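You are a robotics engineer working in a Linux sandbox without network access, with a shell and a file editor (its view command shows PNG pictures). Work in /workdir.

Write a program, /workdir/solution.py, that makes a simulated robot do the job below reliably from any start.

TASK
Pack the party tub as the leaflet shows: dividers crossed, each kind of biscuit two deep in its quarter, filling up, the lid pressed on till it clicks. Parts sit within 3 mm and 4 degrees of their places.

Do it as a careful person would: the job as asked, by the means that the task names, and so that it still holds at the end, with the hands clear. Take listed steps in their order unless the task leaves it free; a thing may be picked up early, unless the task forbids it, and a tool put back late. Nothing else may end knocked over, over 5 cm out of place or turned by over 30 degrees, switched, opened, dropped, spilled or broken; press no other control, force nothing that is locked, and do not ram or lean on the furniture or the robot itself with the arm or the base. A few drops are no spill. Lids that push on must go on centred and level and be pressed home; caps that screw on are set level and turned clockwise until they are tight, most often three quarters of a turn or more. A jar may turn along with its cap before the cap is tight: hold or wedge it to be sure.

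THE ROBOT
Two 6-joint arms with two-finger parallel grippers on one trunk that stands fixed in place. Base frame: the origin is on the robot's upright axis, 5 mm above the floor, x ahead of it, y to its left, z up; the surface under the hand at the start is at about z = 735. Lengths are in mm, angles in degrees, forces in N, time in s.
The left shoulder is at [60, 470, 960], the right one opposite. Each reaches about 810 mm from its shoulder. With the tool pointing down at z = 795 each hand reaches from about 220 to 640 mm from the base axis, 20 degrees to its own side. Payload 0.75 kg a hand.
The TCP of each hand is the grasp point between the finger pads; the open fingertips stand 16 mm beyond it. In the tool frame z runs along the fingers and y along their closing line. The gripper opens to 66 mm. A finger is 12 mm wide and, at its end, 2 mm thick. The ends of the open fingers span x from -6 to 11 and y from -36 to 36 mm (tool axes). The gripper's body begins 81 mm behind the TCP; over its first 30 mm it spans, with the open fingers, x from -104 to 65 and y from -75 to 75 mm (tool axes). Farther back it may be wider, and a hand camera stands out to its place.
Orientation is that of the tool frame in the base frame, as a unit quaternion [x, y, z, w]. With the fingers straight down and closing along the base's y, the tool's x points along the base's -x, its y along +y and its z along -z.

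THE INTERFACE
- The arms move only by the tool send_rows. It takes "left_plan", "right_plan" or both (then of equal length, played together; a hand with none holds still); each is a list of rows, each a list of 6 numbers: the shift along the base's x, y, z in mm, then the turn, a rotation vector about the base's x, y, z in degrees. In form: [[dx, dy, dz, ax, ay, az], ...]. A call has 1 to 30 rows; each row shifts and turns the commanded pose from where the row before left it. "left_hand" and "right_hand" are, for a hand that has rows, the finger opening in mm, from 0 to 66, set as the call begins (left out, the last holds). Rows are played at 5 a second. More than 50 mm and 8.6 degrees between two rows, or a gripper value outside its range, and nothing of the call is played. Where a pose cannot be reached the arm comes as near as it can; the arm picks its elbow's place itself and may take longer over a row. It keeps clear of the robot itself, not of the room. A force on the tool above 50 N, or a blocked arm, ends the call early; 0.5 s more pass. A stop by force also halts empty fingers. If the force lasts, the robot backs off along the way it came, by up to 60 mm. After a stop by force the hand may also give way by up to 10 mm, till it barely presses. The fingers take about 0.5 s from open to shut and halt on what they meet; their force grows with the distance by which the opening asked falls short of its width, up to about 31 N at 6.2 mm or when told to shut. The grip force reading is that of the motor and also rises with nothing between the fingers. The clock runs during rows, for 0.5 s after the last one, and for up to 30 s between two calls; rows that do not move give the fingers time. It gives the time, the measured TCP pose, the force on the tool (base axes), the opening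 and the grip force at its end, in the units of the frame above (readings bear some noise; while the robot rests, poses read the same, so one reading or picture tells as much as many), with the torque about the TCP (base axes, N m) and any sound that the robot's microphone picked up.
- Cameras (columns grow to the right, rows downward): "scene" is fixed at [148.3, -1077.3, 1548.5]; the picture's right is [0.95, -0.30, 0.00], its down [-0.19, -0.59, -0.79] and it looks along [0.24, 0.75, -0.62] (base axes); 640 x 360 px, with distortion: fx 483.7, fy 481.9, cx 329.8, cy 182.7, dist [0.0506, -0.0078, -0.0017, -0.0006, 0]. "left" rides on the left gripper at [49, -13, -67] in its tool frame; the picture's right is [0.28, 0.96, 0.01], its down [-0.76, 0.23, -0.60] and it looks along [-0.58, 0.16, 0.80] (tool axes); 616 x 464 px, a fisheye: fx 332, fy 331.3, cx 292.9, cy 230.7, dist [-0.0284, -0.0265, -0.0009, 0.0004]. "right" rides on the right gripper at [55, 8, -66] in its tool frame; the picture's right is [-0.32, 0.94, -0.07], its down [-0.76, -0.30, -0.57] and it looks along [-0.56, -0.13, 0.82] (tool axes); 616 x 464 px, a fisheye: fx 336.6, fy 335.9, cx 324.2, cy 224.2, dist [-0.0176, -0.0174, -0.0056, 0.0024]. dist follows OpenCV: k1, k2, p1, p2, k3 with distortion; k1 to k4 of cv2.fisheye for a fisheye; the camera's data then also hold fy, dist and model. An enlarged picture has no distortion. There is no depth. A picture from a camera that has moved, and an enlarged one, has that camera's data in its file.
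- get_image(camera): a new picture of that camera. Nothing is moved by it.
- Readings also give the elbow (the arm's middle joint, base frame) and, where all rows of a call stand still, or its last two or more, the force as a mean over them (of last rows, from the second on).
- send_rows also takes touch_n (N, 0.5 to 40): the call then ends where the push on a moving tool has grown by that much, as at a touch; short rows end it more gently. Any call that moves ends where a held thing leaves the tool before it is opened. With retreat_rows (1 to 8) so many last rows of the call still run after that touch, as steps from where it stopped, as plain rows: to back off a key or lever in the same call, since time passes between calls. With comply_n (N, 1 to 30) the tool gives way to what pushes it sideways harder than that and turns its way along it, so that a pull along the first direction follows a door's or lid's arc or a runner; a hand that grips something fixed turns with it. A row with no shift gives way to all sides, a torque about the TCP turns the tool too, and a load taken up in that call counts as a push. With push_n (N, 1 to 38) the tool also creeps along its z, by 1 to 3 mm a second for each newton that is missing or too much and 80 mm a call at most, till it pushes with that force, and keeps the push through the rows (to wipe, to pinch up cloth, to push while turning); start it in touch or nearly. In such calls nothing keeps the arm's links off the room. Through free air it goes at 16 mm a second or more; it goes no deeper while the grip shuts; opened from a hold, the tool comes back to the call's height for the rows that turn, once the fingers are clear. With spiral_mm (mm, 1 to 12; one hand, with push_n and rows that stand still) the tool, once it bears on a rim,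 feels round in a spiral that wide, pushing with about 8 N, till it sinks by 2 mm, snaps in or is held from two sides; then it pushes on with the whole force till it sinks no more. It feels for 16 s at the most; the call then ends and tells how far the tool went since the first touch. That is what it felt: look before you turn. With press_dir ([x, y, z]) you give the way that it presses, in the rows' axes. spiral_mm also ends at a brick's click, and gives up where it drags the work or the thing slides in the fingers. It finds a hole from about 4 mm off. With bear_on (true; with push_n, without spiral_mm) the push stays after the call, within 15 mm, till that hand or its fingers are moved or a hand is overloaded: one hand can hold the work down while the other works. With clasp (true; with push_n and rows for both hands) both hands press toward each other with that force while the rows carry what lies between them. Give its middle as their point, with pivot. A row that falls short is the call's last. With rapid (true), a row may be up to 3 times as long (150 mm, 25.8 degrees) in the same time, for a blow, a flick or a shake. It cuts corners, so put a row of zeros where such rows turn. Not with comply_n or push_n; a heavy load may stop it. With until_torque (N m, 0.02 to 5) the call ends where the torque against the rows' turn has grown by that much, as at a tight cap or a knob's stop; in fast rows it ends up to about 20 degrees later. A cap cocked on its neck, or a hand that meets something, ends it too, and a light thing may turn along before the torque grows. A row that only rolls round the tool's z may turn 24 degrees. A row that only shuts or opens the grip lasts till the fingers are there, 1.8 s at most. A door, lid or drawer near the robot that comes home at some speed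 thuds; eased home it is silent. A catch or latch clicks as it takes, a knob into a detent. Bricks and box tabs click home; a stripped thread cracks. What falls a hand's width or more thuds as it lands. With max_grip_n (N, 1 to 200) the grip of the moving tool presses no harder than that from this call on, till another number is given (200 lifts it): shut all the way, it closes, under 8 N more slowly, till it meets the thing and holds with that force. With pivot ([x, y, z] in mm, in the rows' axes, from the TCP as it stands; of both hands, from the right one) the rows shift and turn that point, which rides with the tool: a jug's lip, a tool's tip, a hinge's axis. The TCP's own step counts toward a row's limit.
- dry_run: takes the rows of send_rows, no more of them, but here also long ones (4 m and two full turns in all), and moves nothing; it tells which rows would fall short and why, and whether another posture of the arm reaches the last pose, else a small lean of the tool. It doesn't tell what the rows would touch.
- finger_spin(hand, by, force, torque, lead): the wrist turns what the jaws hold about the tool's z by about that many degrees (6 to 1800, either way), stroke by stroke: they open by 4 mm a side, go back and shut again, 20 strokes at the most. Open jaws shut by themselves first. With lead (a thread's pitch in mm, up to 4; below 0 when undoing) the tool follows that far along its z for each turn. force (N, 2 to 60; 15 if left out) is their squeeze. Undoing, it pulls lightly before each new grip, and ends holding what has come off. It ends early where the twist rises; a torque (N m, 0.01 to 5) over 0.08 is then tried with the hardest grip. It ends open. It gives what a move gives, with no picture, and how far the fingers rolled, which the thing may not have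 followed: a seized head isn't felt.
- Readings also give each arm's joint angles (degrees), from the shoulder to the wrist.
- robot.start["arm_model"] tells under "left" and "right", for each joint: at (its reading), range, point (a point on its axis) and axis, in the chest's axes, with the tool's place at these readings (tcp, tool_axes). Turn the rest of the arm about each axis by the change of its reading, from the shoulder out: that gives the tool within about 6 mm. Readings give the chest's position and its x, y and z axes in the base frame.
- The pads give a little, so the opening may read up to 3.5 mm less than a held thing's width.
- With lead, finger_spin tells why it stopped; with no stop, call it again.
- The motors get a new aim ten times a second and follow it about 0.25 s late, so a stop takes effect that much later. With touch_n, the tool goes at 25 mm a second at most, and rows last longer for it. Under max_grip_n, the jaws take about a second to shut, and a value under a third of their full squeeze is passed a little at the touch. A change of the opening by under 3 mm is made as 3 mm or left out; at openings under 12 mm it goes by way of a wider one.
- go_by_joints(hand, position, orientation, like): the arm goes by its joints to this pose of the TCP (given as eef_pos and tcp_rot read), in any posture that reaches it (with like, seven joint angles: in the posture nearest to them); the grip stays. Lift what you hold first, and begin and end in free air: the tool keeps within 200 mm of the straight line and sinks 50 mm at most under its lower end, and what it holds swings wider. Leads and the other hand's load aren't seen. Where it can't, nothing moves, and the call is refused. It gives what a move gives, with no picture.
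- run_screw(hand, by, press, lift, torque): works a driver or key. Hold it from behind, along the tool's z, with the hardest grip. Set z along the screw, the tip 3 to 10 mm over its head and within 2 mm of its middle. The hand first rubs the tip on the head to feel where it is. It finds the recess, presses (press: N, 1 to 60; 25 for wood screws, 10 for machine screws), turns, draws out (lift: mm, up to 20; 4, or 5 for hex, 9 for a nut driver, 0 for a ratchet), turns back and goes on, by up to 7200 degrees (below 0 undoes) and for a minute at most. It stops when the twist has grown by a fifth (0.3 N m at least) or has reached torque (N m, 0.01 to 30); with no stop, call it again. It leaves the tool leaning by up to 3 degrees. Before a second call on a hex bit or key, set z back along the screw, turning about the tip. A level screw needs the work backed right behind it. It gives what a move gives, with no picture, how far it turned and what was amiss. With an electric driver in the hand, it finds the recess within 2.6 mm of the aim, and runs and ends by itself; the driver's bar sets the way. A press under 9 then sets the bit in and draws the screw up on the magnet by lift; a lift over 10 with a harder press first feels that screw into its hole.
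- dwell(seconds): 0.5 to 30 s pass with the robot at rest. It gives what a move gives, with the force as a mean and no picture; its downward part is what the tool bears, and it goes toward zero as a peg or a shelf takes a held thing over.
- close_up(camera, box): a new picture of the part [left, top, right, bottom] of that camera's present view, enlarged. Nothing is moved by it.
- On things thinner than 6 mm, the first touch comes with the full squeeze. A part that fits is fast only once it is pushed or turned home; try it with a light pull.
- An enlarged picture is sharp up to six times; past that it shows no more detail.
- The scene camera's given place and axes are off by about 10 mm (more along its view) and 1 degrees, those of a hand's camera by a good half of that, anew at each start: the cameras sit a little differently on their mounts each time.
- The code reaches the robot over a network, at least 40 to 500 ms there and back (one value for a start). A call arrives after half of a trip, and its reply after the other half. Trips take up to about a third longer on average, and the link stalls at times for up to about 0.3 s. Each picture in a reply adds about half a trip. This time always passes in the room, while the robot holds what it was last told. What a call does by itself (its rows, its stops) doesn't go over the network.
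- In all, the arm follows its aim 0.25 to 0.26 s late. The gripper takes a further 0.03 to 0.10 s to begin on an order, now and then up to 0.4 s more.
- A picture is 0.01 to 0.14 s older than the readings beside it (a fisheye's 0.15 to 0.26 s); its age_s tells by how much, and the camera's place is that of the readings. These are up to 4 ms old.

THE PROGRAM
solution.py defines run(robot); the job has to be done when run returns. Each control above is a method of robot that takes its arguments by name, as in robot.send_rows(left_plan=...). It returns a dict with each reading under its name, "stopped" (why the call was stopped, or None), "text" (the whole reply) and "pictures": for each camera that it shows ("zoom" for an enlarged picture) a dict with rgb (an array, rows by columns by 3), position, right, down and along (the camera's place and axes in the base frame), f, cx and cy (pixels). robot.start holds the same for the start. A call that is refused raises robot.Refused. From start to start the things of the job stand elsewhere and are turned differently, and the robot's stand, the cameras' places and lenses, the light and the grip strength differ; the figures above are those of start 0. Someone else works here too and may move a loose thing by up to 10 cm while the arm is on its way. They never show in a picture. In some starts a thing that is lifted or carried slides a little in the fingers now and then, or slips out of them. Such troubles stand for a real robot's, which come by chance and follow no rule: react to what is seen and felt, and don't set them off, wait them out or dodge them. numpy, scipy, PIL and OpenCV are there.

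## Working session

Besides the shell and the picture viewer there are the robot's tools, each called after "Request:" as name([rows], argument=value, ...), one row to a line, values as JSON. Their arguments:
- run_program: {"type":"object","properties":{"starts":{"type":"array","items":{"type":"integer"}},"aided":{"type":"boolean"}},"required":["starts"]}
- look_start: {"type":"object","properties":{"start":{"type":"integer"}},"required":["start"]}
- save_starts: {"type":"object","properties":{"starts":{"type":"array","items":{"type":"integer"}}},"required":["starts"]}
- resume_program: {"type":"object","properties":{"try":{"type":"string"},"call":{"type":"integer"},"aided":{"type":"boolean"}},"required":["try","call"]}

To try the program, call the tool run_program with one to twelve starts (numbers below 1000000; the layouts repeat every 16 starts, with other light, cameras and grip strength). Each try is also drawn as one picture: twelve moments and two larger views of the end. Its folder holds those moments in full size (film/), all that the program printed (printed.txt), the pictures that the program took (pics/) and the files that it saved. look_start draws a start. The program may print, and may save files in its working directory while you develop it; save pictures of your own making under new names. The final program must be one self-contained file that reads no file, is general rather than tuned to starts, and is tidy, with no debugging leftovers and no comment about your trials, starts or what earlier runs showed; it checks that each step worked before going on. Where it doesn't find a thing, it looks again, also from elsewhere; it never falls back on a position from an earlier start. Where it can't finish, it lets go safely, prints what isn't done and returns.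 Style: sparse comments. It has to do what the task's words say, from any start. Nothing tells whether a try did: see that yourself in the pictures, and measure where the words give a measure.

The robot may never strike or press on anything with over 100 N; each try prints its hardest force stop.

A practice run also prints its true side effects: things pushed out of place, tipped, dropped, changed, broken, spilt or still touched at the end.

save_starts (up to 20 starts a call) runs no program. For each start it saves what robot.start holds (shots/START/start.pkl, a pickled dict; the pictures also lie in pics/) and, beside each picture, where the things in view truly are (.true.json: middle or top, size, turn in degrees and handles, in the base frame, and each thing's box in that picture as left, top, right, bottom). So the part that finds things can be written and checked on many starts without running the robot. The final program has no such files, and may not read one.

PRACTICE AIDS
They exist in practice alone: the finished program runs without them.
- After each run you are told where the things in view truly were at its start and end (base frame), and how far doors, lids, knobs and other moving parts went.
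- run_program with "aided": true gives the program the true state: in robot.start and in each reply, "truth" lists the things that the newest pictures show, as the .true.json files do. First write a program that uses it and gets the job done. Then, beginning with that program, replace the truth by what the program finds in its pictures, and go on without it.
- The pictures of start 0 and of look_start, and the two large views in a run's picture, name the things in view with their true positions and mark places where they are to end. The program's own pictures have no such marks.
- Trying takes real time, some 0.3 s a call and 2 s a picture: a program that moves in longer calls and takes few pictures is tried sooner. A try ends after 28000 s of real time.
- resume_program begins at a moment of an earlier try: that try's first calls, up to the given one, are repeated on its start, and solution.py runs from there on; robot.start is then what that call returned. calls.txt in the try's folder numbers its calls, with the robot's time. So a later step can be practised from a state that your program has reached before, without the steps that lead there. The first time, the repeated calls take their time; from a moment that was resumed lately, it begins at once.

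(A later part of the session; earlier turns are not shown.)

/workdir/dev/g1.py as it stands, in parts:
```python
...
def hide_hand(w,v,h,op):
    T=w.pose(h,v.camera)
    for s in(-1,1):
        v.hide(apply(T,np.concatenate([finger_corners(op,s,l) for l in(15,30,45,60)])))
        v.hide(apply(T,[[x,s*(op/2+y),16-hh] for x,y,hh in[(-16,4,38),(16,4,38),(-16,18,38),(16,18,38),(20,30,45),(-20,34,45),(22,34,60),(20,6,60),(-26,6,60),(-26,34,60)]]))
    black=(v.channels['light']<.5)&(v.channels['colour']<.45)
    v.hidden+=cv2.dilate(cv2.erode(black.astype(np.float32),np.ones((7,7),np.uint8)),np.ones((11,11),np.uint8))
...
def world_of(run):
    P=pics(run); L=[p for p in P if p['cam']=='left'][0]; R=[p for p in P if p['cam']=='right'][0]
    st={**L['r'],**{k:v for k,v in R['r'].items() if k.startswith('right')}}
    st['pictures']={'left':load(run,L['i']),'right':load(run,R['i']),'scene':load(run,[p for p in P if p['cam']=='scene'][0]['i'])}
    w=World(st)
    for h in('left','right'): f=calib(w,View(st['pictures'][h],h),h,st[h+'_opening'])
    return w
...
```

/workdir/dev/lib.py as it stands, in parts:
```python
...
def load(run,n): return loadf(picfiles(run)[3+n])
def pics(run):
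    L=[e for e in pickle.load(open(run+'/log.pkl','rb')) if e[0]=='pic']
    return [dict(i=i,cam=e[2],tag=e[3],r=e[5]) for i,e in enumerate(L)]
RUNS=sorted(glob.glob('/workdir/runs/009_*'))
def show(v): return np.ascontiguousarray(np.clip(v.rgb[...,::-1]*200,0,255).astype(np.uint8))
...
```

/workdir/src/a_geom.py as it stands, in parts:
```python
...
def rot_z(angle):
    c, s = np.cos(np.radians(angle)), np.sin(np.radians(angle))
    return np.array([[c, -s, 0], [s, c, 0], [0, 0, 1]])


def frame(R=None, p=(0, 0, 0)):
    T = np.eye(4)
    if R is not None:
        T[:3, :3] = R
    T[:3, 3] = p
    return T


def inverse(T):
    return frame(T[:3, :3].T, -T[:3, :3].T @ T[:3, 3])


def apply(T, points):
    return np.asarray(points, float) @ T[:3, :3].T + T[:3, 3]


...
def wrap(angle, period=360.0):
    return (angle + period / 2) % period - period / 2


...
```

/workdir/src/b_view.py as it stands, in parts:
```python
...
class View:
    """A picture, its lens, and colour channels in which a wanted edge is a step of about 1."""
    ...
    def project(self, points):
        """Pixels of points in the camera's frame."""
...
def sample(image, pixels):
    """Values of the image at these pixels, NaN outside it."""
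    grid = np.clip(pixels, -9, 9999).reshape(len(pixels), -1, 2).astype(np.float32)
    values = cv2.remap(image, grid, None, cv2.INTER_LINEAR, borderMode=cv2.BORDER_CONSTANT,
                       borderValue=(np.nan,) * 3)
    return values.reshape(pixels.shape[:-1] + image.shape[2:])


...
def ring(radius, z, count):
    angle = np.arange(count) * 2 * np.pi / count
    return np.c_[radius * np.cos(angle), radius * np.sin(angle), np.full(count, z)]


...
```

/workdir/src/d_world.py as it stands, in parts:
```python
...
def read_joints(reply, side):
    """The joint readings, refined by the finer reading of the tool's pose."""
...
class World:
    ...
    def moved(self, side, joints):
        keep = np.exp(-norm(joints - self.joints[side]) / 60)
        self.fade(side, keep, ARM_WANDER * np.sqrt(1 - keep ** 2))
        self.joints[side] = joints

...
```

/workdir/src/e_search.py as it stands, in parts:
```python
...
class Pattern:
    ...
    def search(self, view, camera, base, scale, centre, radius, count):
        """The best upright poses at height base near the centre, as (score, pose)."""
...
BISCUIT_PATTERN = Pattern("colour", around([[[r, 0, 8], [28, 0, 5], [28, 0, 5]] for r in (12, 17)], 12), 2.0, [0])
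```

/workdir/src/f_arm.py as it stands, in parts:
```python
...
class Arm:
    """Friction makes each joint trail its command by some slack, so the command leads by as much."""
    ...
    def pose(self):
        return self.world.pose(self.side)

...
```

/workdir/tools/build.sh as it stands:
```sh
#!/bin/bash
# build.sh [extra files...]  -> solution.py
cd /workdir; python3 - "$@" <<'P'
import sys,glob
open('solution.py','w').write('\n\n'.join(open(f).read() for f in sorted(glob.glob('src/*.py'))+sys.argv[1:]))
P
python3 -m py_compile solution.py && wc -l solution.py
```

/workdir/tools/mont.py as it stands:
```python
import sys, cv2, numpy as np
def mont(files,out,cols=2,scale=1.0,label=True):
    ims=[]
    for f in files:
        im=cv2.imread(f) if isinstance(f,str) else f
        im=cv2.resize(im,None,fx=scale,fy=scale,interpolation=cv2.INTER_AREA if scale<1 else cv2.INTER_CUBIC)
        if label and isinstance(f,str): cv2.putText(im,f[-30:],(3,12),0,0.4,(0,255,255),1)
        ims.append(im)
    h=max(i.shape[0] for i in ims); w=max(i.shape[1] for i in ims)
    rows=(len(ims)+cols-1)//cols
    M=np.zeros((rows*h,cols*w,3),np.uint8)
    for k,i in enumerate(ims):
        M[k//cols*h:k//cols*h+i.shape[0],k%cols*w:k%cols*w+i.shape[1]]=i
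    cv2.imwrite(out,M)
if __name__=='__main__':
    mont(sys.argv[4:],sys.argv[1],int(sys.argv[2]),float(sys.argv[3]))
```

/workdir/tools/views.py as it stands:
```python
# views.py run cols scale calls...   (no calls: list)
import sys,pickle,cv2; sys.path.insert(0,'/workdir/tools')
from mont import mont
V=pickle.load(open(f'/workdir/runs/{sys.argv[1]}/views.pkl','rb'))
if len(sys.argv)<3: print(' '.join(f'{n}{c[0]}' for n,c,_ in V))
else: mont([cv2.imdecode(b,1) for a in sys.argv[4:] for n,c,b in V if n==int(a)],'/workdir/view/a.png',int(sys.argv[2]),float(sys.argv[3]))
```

```bash
cd /workdir && cat runs/013_start7/printed.txt | tail; grep " go " runs/013_start7/trace.txt | awk '{printf "%s ",$5}'; echo; awk '/seated/{n++} n>=2' runs/013_start7/trace.txt | grep -v -E "accept|divider| go | fit " | cut -c1-260 | sed 's/  */ /g; s/\.0,/,/g; s/\.0\]/]/g'; python3 tools/mont.py view/a.png 1 2.0 runs/013_start4/pics/*zoom.png
```

```text
1 1 1 1 2 1 1 1 2 2 2 1 1 1 1 1 1 1 2 2 1 1 1 1 1 1 2 1 3 1 2 1 3 2 1 1 1 
[67] seated [ 0.0 -0.0 3.9 0.0 0.0 -0]
[67] TRUE party tub [373, -252, 769] -98.0 0 [747, 791]
[67] TRUE party tub leaflet [757, -319, 880] -95.0 0 [747, 1012]
[75] PROBE 0 60 
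 [[36.0 -0.9 0.5 34.9 5.2 60.4]
 [31.0 0.5 0.6 32.2 11.7 60]
 [26.0 0.9 0.9 31.0 20.3 59.3]
 [21.0 3.0 2.1 29.9 33.0 58.1]]
[76] TRUE party tub [375, -250, 769] -99.0 0 [747, 791]
[83] PROBE 45 60 
 [[36.0 0.9 -0.2 39.2 13.1 60.8]
 [31.0 1.5 -0.2 38.3 32.1 60.4]]
[84] TRUE party tub [367, -252, 769] -101.0 0 [747, 791]
[96] PROBE 0 50 
 [[36.0 -0.2 -0.4 34.2 5.7 50.5]
 [31.0 -0.8 -1.0 29.7 5.4 50.5]
 [26.0 -0.6 -0.3 25.4 5.4 50.2]
 [21.0 0.9 1.1 21.8 8.5 50.2]
 [16.0 1.7 1.0 20.3 17.8 49]
 [11.0 3.4 2.1 19.4 30.2 48.3]]
[97] TRUE party tub [368, -251, 769] -101.0 0 [747, 791]
[108] PROBE 45 50 
 [[36.0 -0.8 -0.2 34.4 5.8 50.5]
 [31.0 0.1 -0.6 30.1 5.0 50.5]
 [26.0 -0.0 -0.7 24.7 4.8 50.5]
 [21.0 -0.2 -0.4 20.7 5.6 50.5]
 [16.0 1.2 0.4 18.6 12.7 50.2]
 [11.0 2.1 1.1 17.7 23.9 50.2]]
[109] TRUE party tub [366, -253, 769] -101.0 0 [747, 791]
[119] grip (0, 200) {} -> 23.2 29.1
[122] TRUE tub lid [293, -464, 860] -161.0 0 [844, 876]
[129] TRUE party tub [366, -253, 769] -101.0 0 [747, 791]
[129] TRUE tub lid [366, -254, 811] 169.0 0 [796, 827]
[129] TRUE party tub leaflet [757, -319, 880] -95.0 0 [747, 1012]
[131] grip (45,) {} -> 44.8 0.1
[133] TRUE party tub [366, -253, 769] -101.0 0 [747, 791]
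[133] TRUE tub lid [366, -253, 801] 170.0 0 [786, 816]
[136] PRESS 4 [-0.4 -1.3 2.4 -0.1 -0.0 0.2] [0.22, 0.39, 1.22]
[137] PRESS 8 [-0.6 -1.5 2.3 -0.1 -0.0 0.3] [5.19, 3.5, 8.47]
[138] PRESS 12 [-0.7 -1.7 2.2 -0.1 -0.0 0.3] [8.23, 5.87, 13.77]
[139] PRESS 16 [-1.0 -1.8 2.1 -0.0 -0.1 0.3] [13.71, 7.13, 18.72]
[140] PRESS 20 [-1.2 -2.0 2.1 0.1 -0.3 0.3] [10.27, 7, 21.32]
[141] PRESS 25 [-1.3 -2.2 2.0 0.2 -0.4 0.3] [14.97, 10.11, 25.65]
[142] SOUND heard snap
[142] PRESS 30 [-2.2 -2.8 1.1 0.2 -0.3 0.2] [13.65, 7.61, 29.01]
[143] TRUE party tub [363, -254, 769] -101.0 0 [747, 791]
[143] TRUE tub lid [363, -254, 799] 169.0 0 [784, 814]
[143] TRUE party tub leaflet [757, -319, 880] -95.0 0 [747, 1012]
[144] PRESS 35 [-2.5 -3.1 1.1 0.4 -0.3 0.2] [16.99, 11.91, 35.28]
[146] TRUE party tub [358, -258, 769] -101.0 0 [747, 791]
[146] TRUE tub lid [358, -258, 799] 169.0 0 [784, 814]
```

View /workdir/view/a.png

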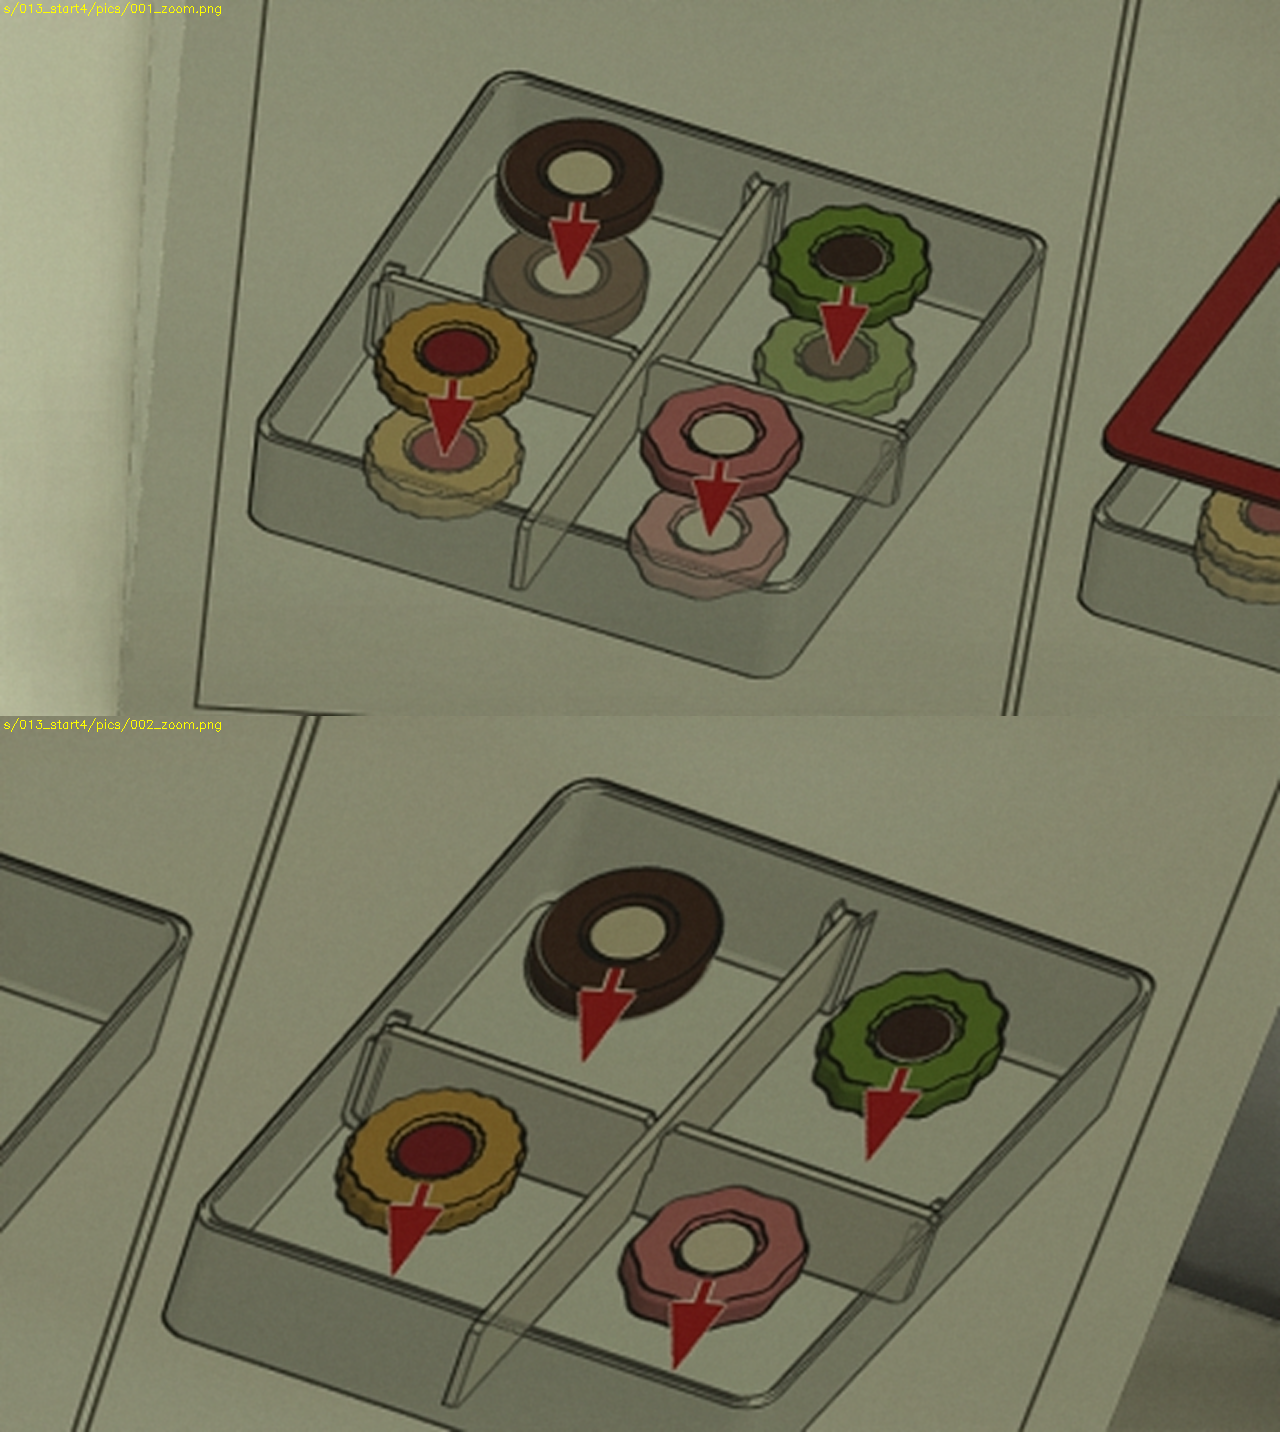

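```bash
cd /workdir && cat >> dev/lib.py <<'E'
def logpic(L,n,cam=None):
    P=L[n][2]['pictures']; p=dict(P[cam] if cam else list(P.values())[0])
    if p['rgb'].ndim<3: p['rgb']=cv2.imdecode(p['rgb'],1)
    return p
def getlog(run): return pickle.load(open(f'/workdir/runs/{run}/log.pkl','rb'))
E
python3 tools/views.py 013_start7; cat > dev/v1.py <<'E'
from lib import *
P=[load(RUNS[i],12) for i in(0,2,5)]
L=getlog('013_start7'); n=[i for i,e in enumerate(L) if e[1].get('camera')=='left']; P+=[logpic(L,n[0]),logpic(L,n[1]),logpic(L,n[1]-1),logpic(L,67)]; P+=[logpic(getlog('010_start12'),39)]
A=[];B=[]
for p in P:
    v=View(p,'left'); c=cv2.GaussianBlur(v.rgb,(0,0),1); A.append(show(v)[:464]); B.append(np.clip(128+1500*np.log(c/c.mean(2,keepdims=True)),0,255).astype(np.uint8)[:464,:,::-1])
mont(A[:4]+B[:4]+A[4:]+B[4:],'view/a.png',4,.6)
E
python3 dev/v1.py
```

```text
0s 0r 0l 2r 4r 6r 9r 10r 13r 16r 19r 22r 25r 28r 29l 30s 38r 40r 41r 43r 46r 49r 52r 55r 58r 59l 60s 67r 70r 76r 79r 84r 87r 97r 100r 109r 112r 116r 120r 122r 124r 127r 128l 129s 133l 143l 146r
```

View /workdir/view/a.png

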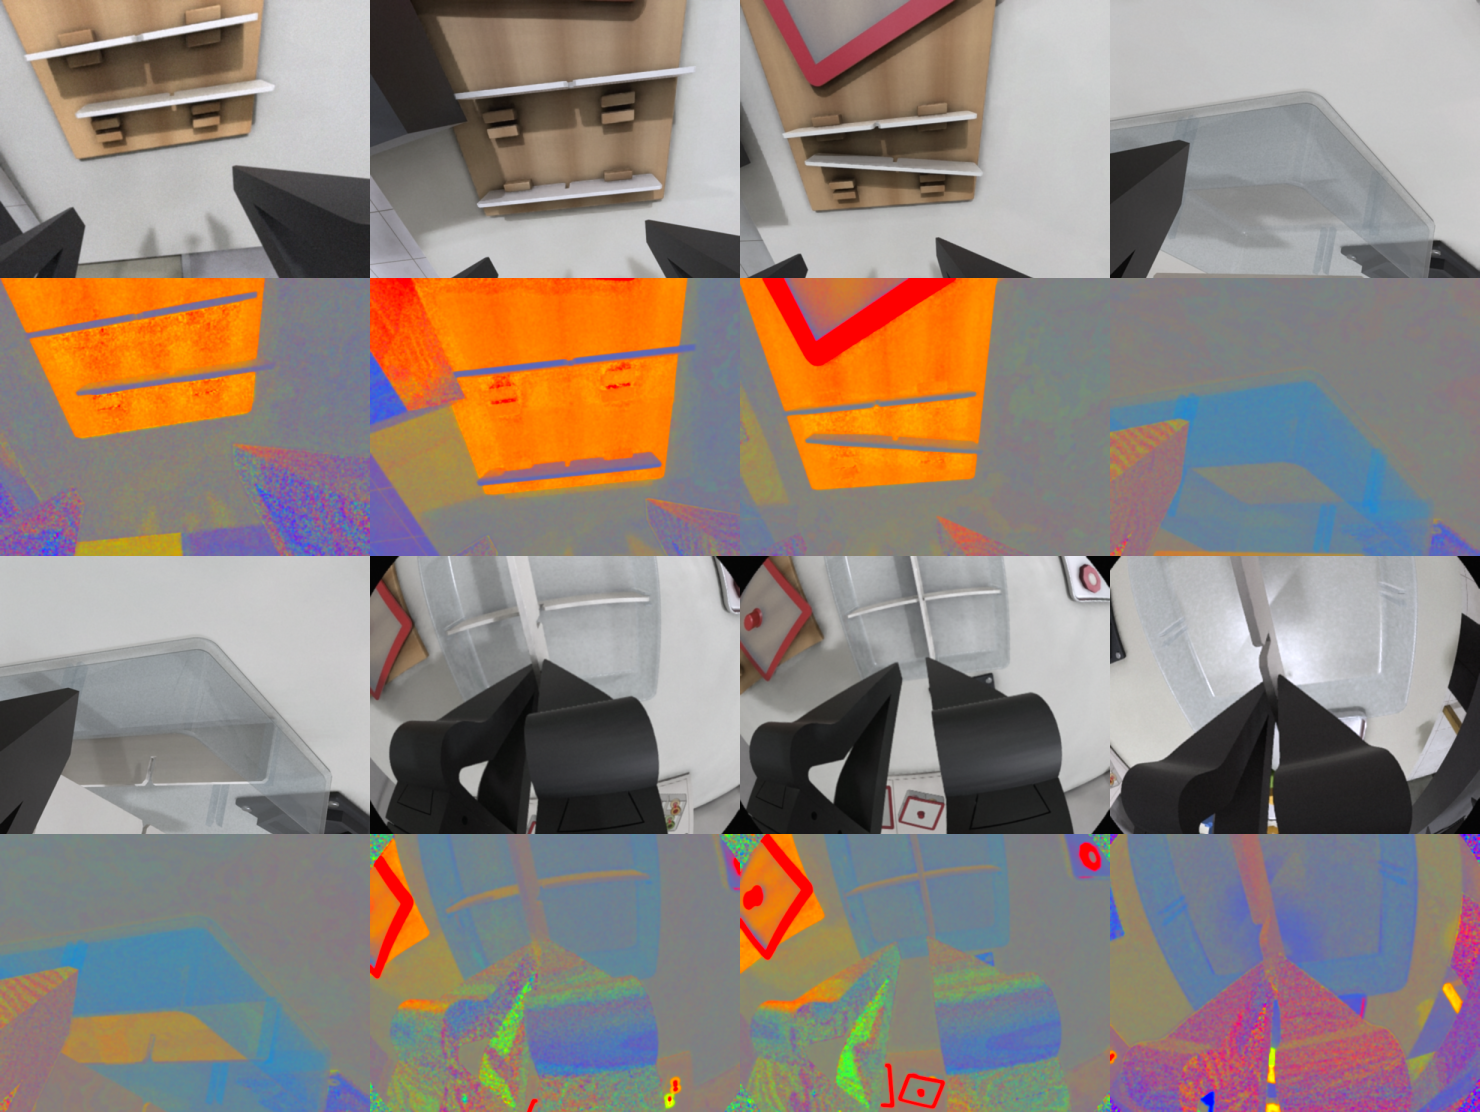

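```bash
cd /workdir
cat > dev/v1.py <<'E'
from g1 import *
ims=[]; C={}
for run in RUNS:
    w=world_of(run); tr=pickle.load(open(run+'/truth.pkl','rb')); tub=[t for t in tr if t['name']=='party tub'][0]
    for p in pics(run):
        h=p['cam']
        if p['tag'] not in('leaf','survey','bisc'): continue
        w.moved(h,read_joints(p['r'],h)); v=View(load(run,p['i']),h); cam=w.pose(v.camera)
        if p['tag']=='leaf':
            T=frame(rot_z(wrap(tub['yaw'],90)),[*tub['centre'][:2],tub['foot_top_z'][0]]); up,ac=np.mgrid[400:0:-1,400:-400:-1]
            P=apply(T,np.dstack([290+up*.57,ac,up*.82])); ims.append(np.clip(np.nan_to_num(sample(v.rgb,v.project(apply(inverse(cam),P))))[...,::-1]*200,0,255).astype(np.uint8))
            lf=[t for t in pickle.load(open(run+'/log.pkl','rb'))[-1][-1] if t['name']=='party tub leaflet']
            if lf: print(run[-2:],apply(inverse(T),lf[0]['centre']),lf[0]['size'],lf[0]['yaw'],tub['yaw'],np.array(lf[0]['centre'])-tub['centre'])
        elif h=='left':
            hide_hand(w,v,h,66); B=[t for t in tr if t['name'].endswith('biscuit')]
            for t in B:
                F=BISCUIT_PATTERN.search(v,cam,742,1,np.array(t['centre']),22,1)
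                if F and F[0][0]>.95:
                    c=np.nanmedian(sample(v.rgb,v.project(apply(inverse(cam)@F[0][1],ring(15,11,24)))),0); m=np.nanmedian(sample(v.rgb,v.project(apply(inverse(cam)@F[0][1],ring(3,9,8)))),0)
                    C.setdefault(t['name'],[]).append(np.log([c[0]/c[1],c[2]/c[1],c.max(),m[0]/m[1],m[2]/m[1],m.max()]))
for k,a in C.items(): print(k,len(a)); print(np.percentile(a,[3,50,97],axis=0))
mont(ims,'view/a.png',3,.62)
E
python3 dev/v1.py
```

```text
18 [ 350.65   79.09  132.00] [420.0, 193.0, 265.0] -97.0 -96.0 [ 357.00   42.00  109.00]
pandan biscuit 29
[[-0.28 -1.00 -0.65  0.07 -0.27 -1.31]
 [-0.22 -0.82 -0.32  0.29 -0.11 -0.92]
 [-0.16 -0.56 -0.09  0.36  0.03 -0.41]]
chocolate biscuit 35
[[ 0.31 -0.47 -1.50  0.01 -0.10 -0.31]
 [ 0.43 -0.30 -1.05  0.03 -0.05 -0.07]
 [ 0.52 -0.12 -0.62  0.06 -0.01  0.23]]
strawberry biscuit 34
[[ 0.31  0.03 -0.43  0.00 -0.08 -0.33]
 [ 0.45  0.10 -0.07  0.03  0.00  0.01]
 [ 0.55  0.22  0.13  0.07  0.06  0.19]]
butter biscuit 35
[[ 0.17 -0.84 -0.50  0.38 -0.65 -0.82]
 [ 0.24 -0.65 -0.09  0.97  0.11 -0.35]
 [ 0.27 -0.46  0.11  1.24  0.34 -0.10]]
```

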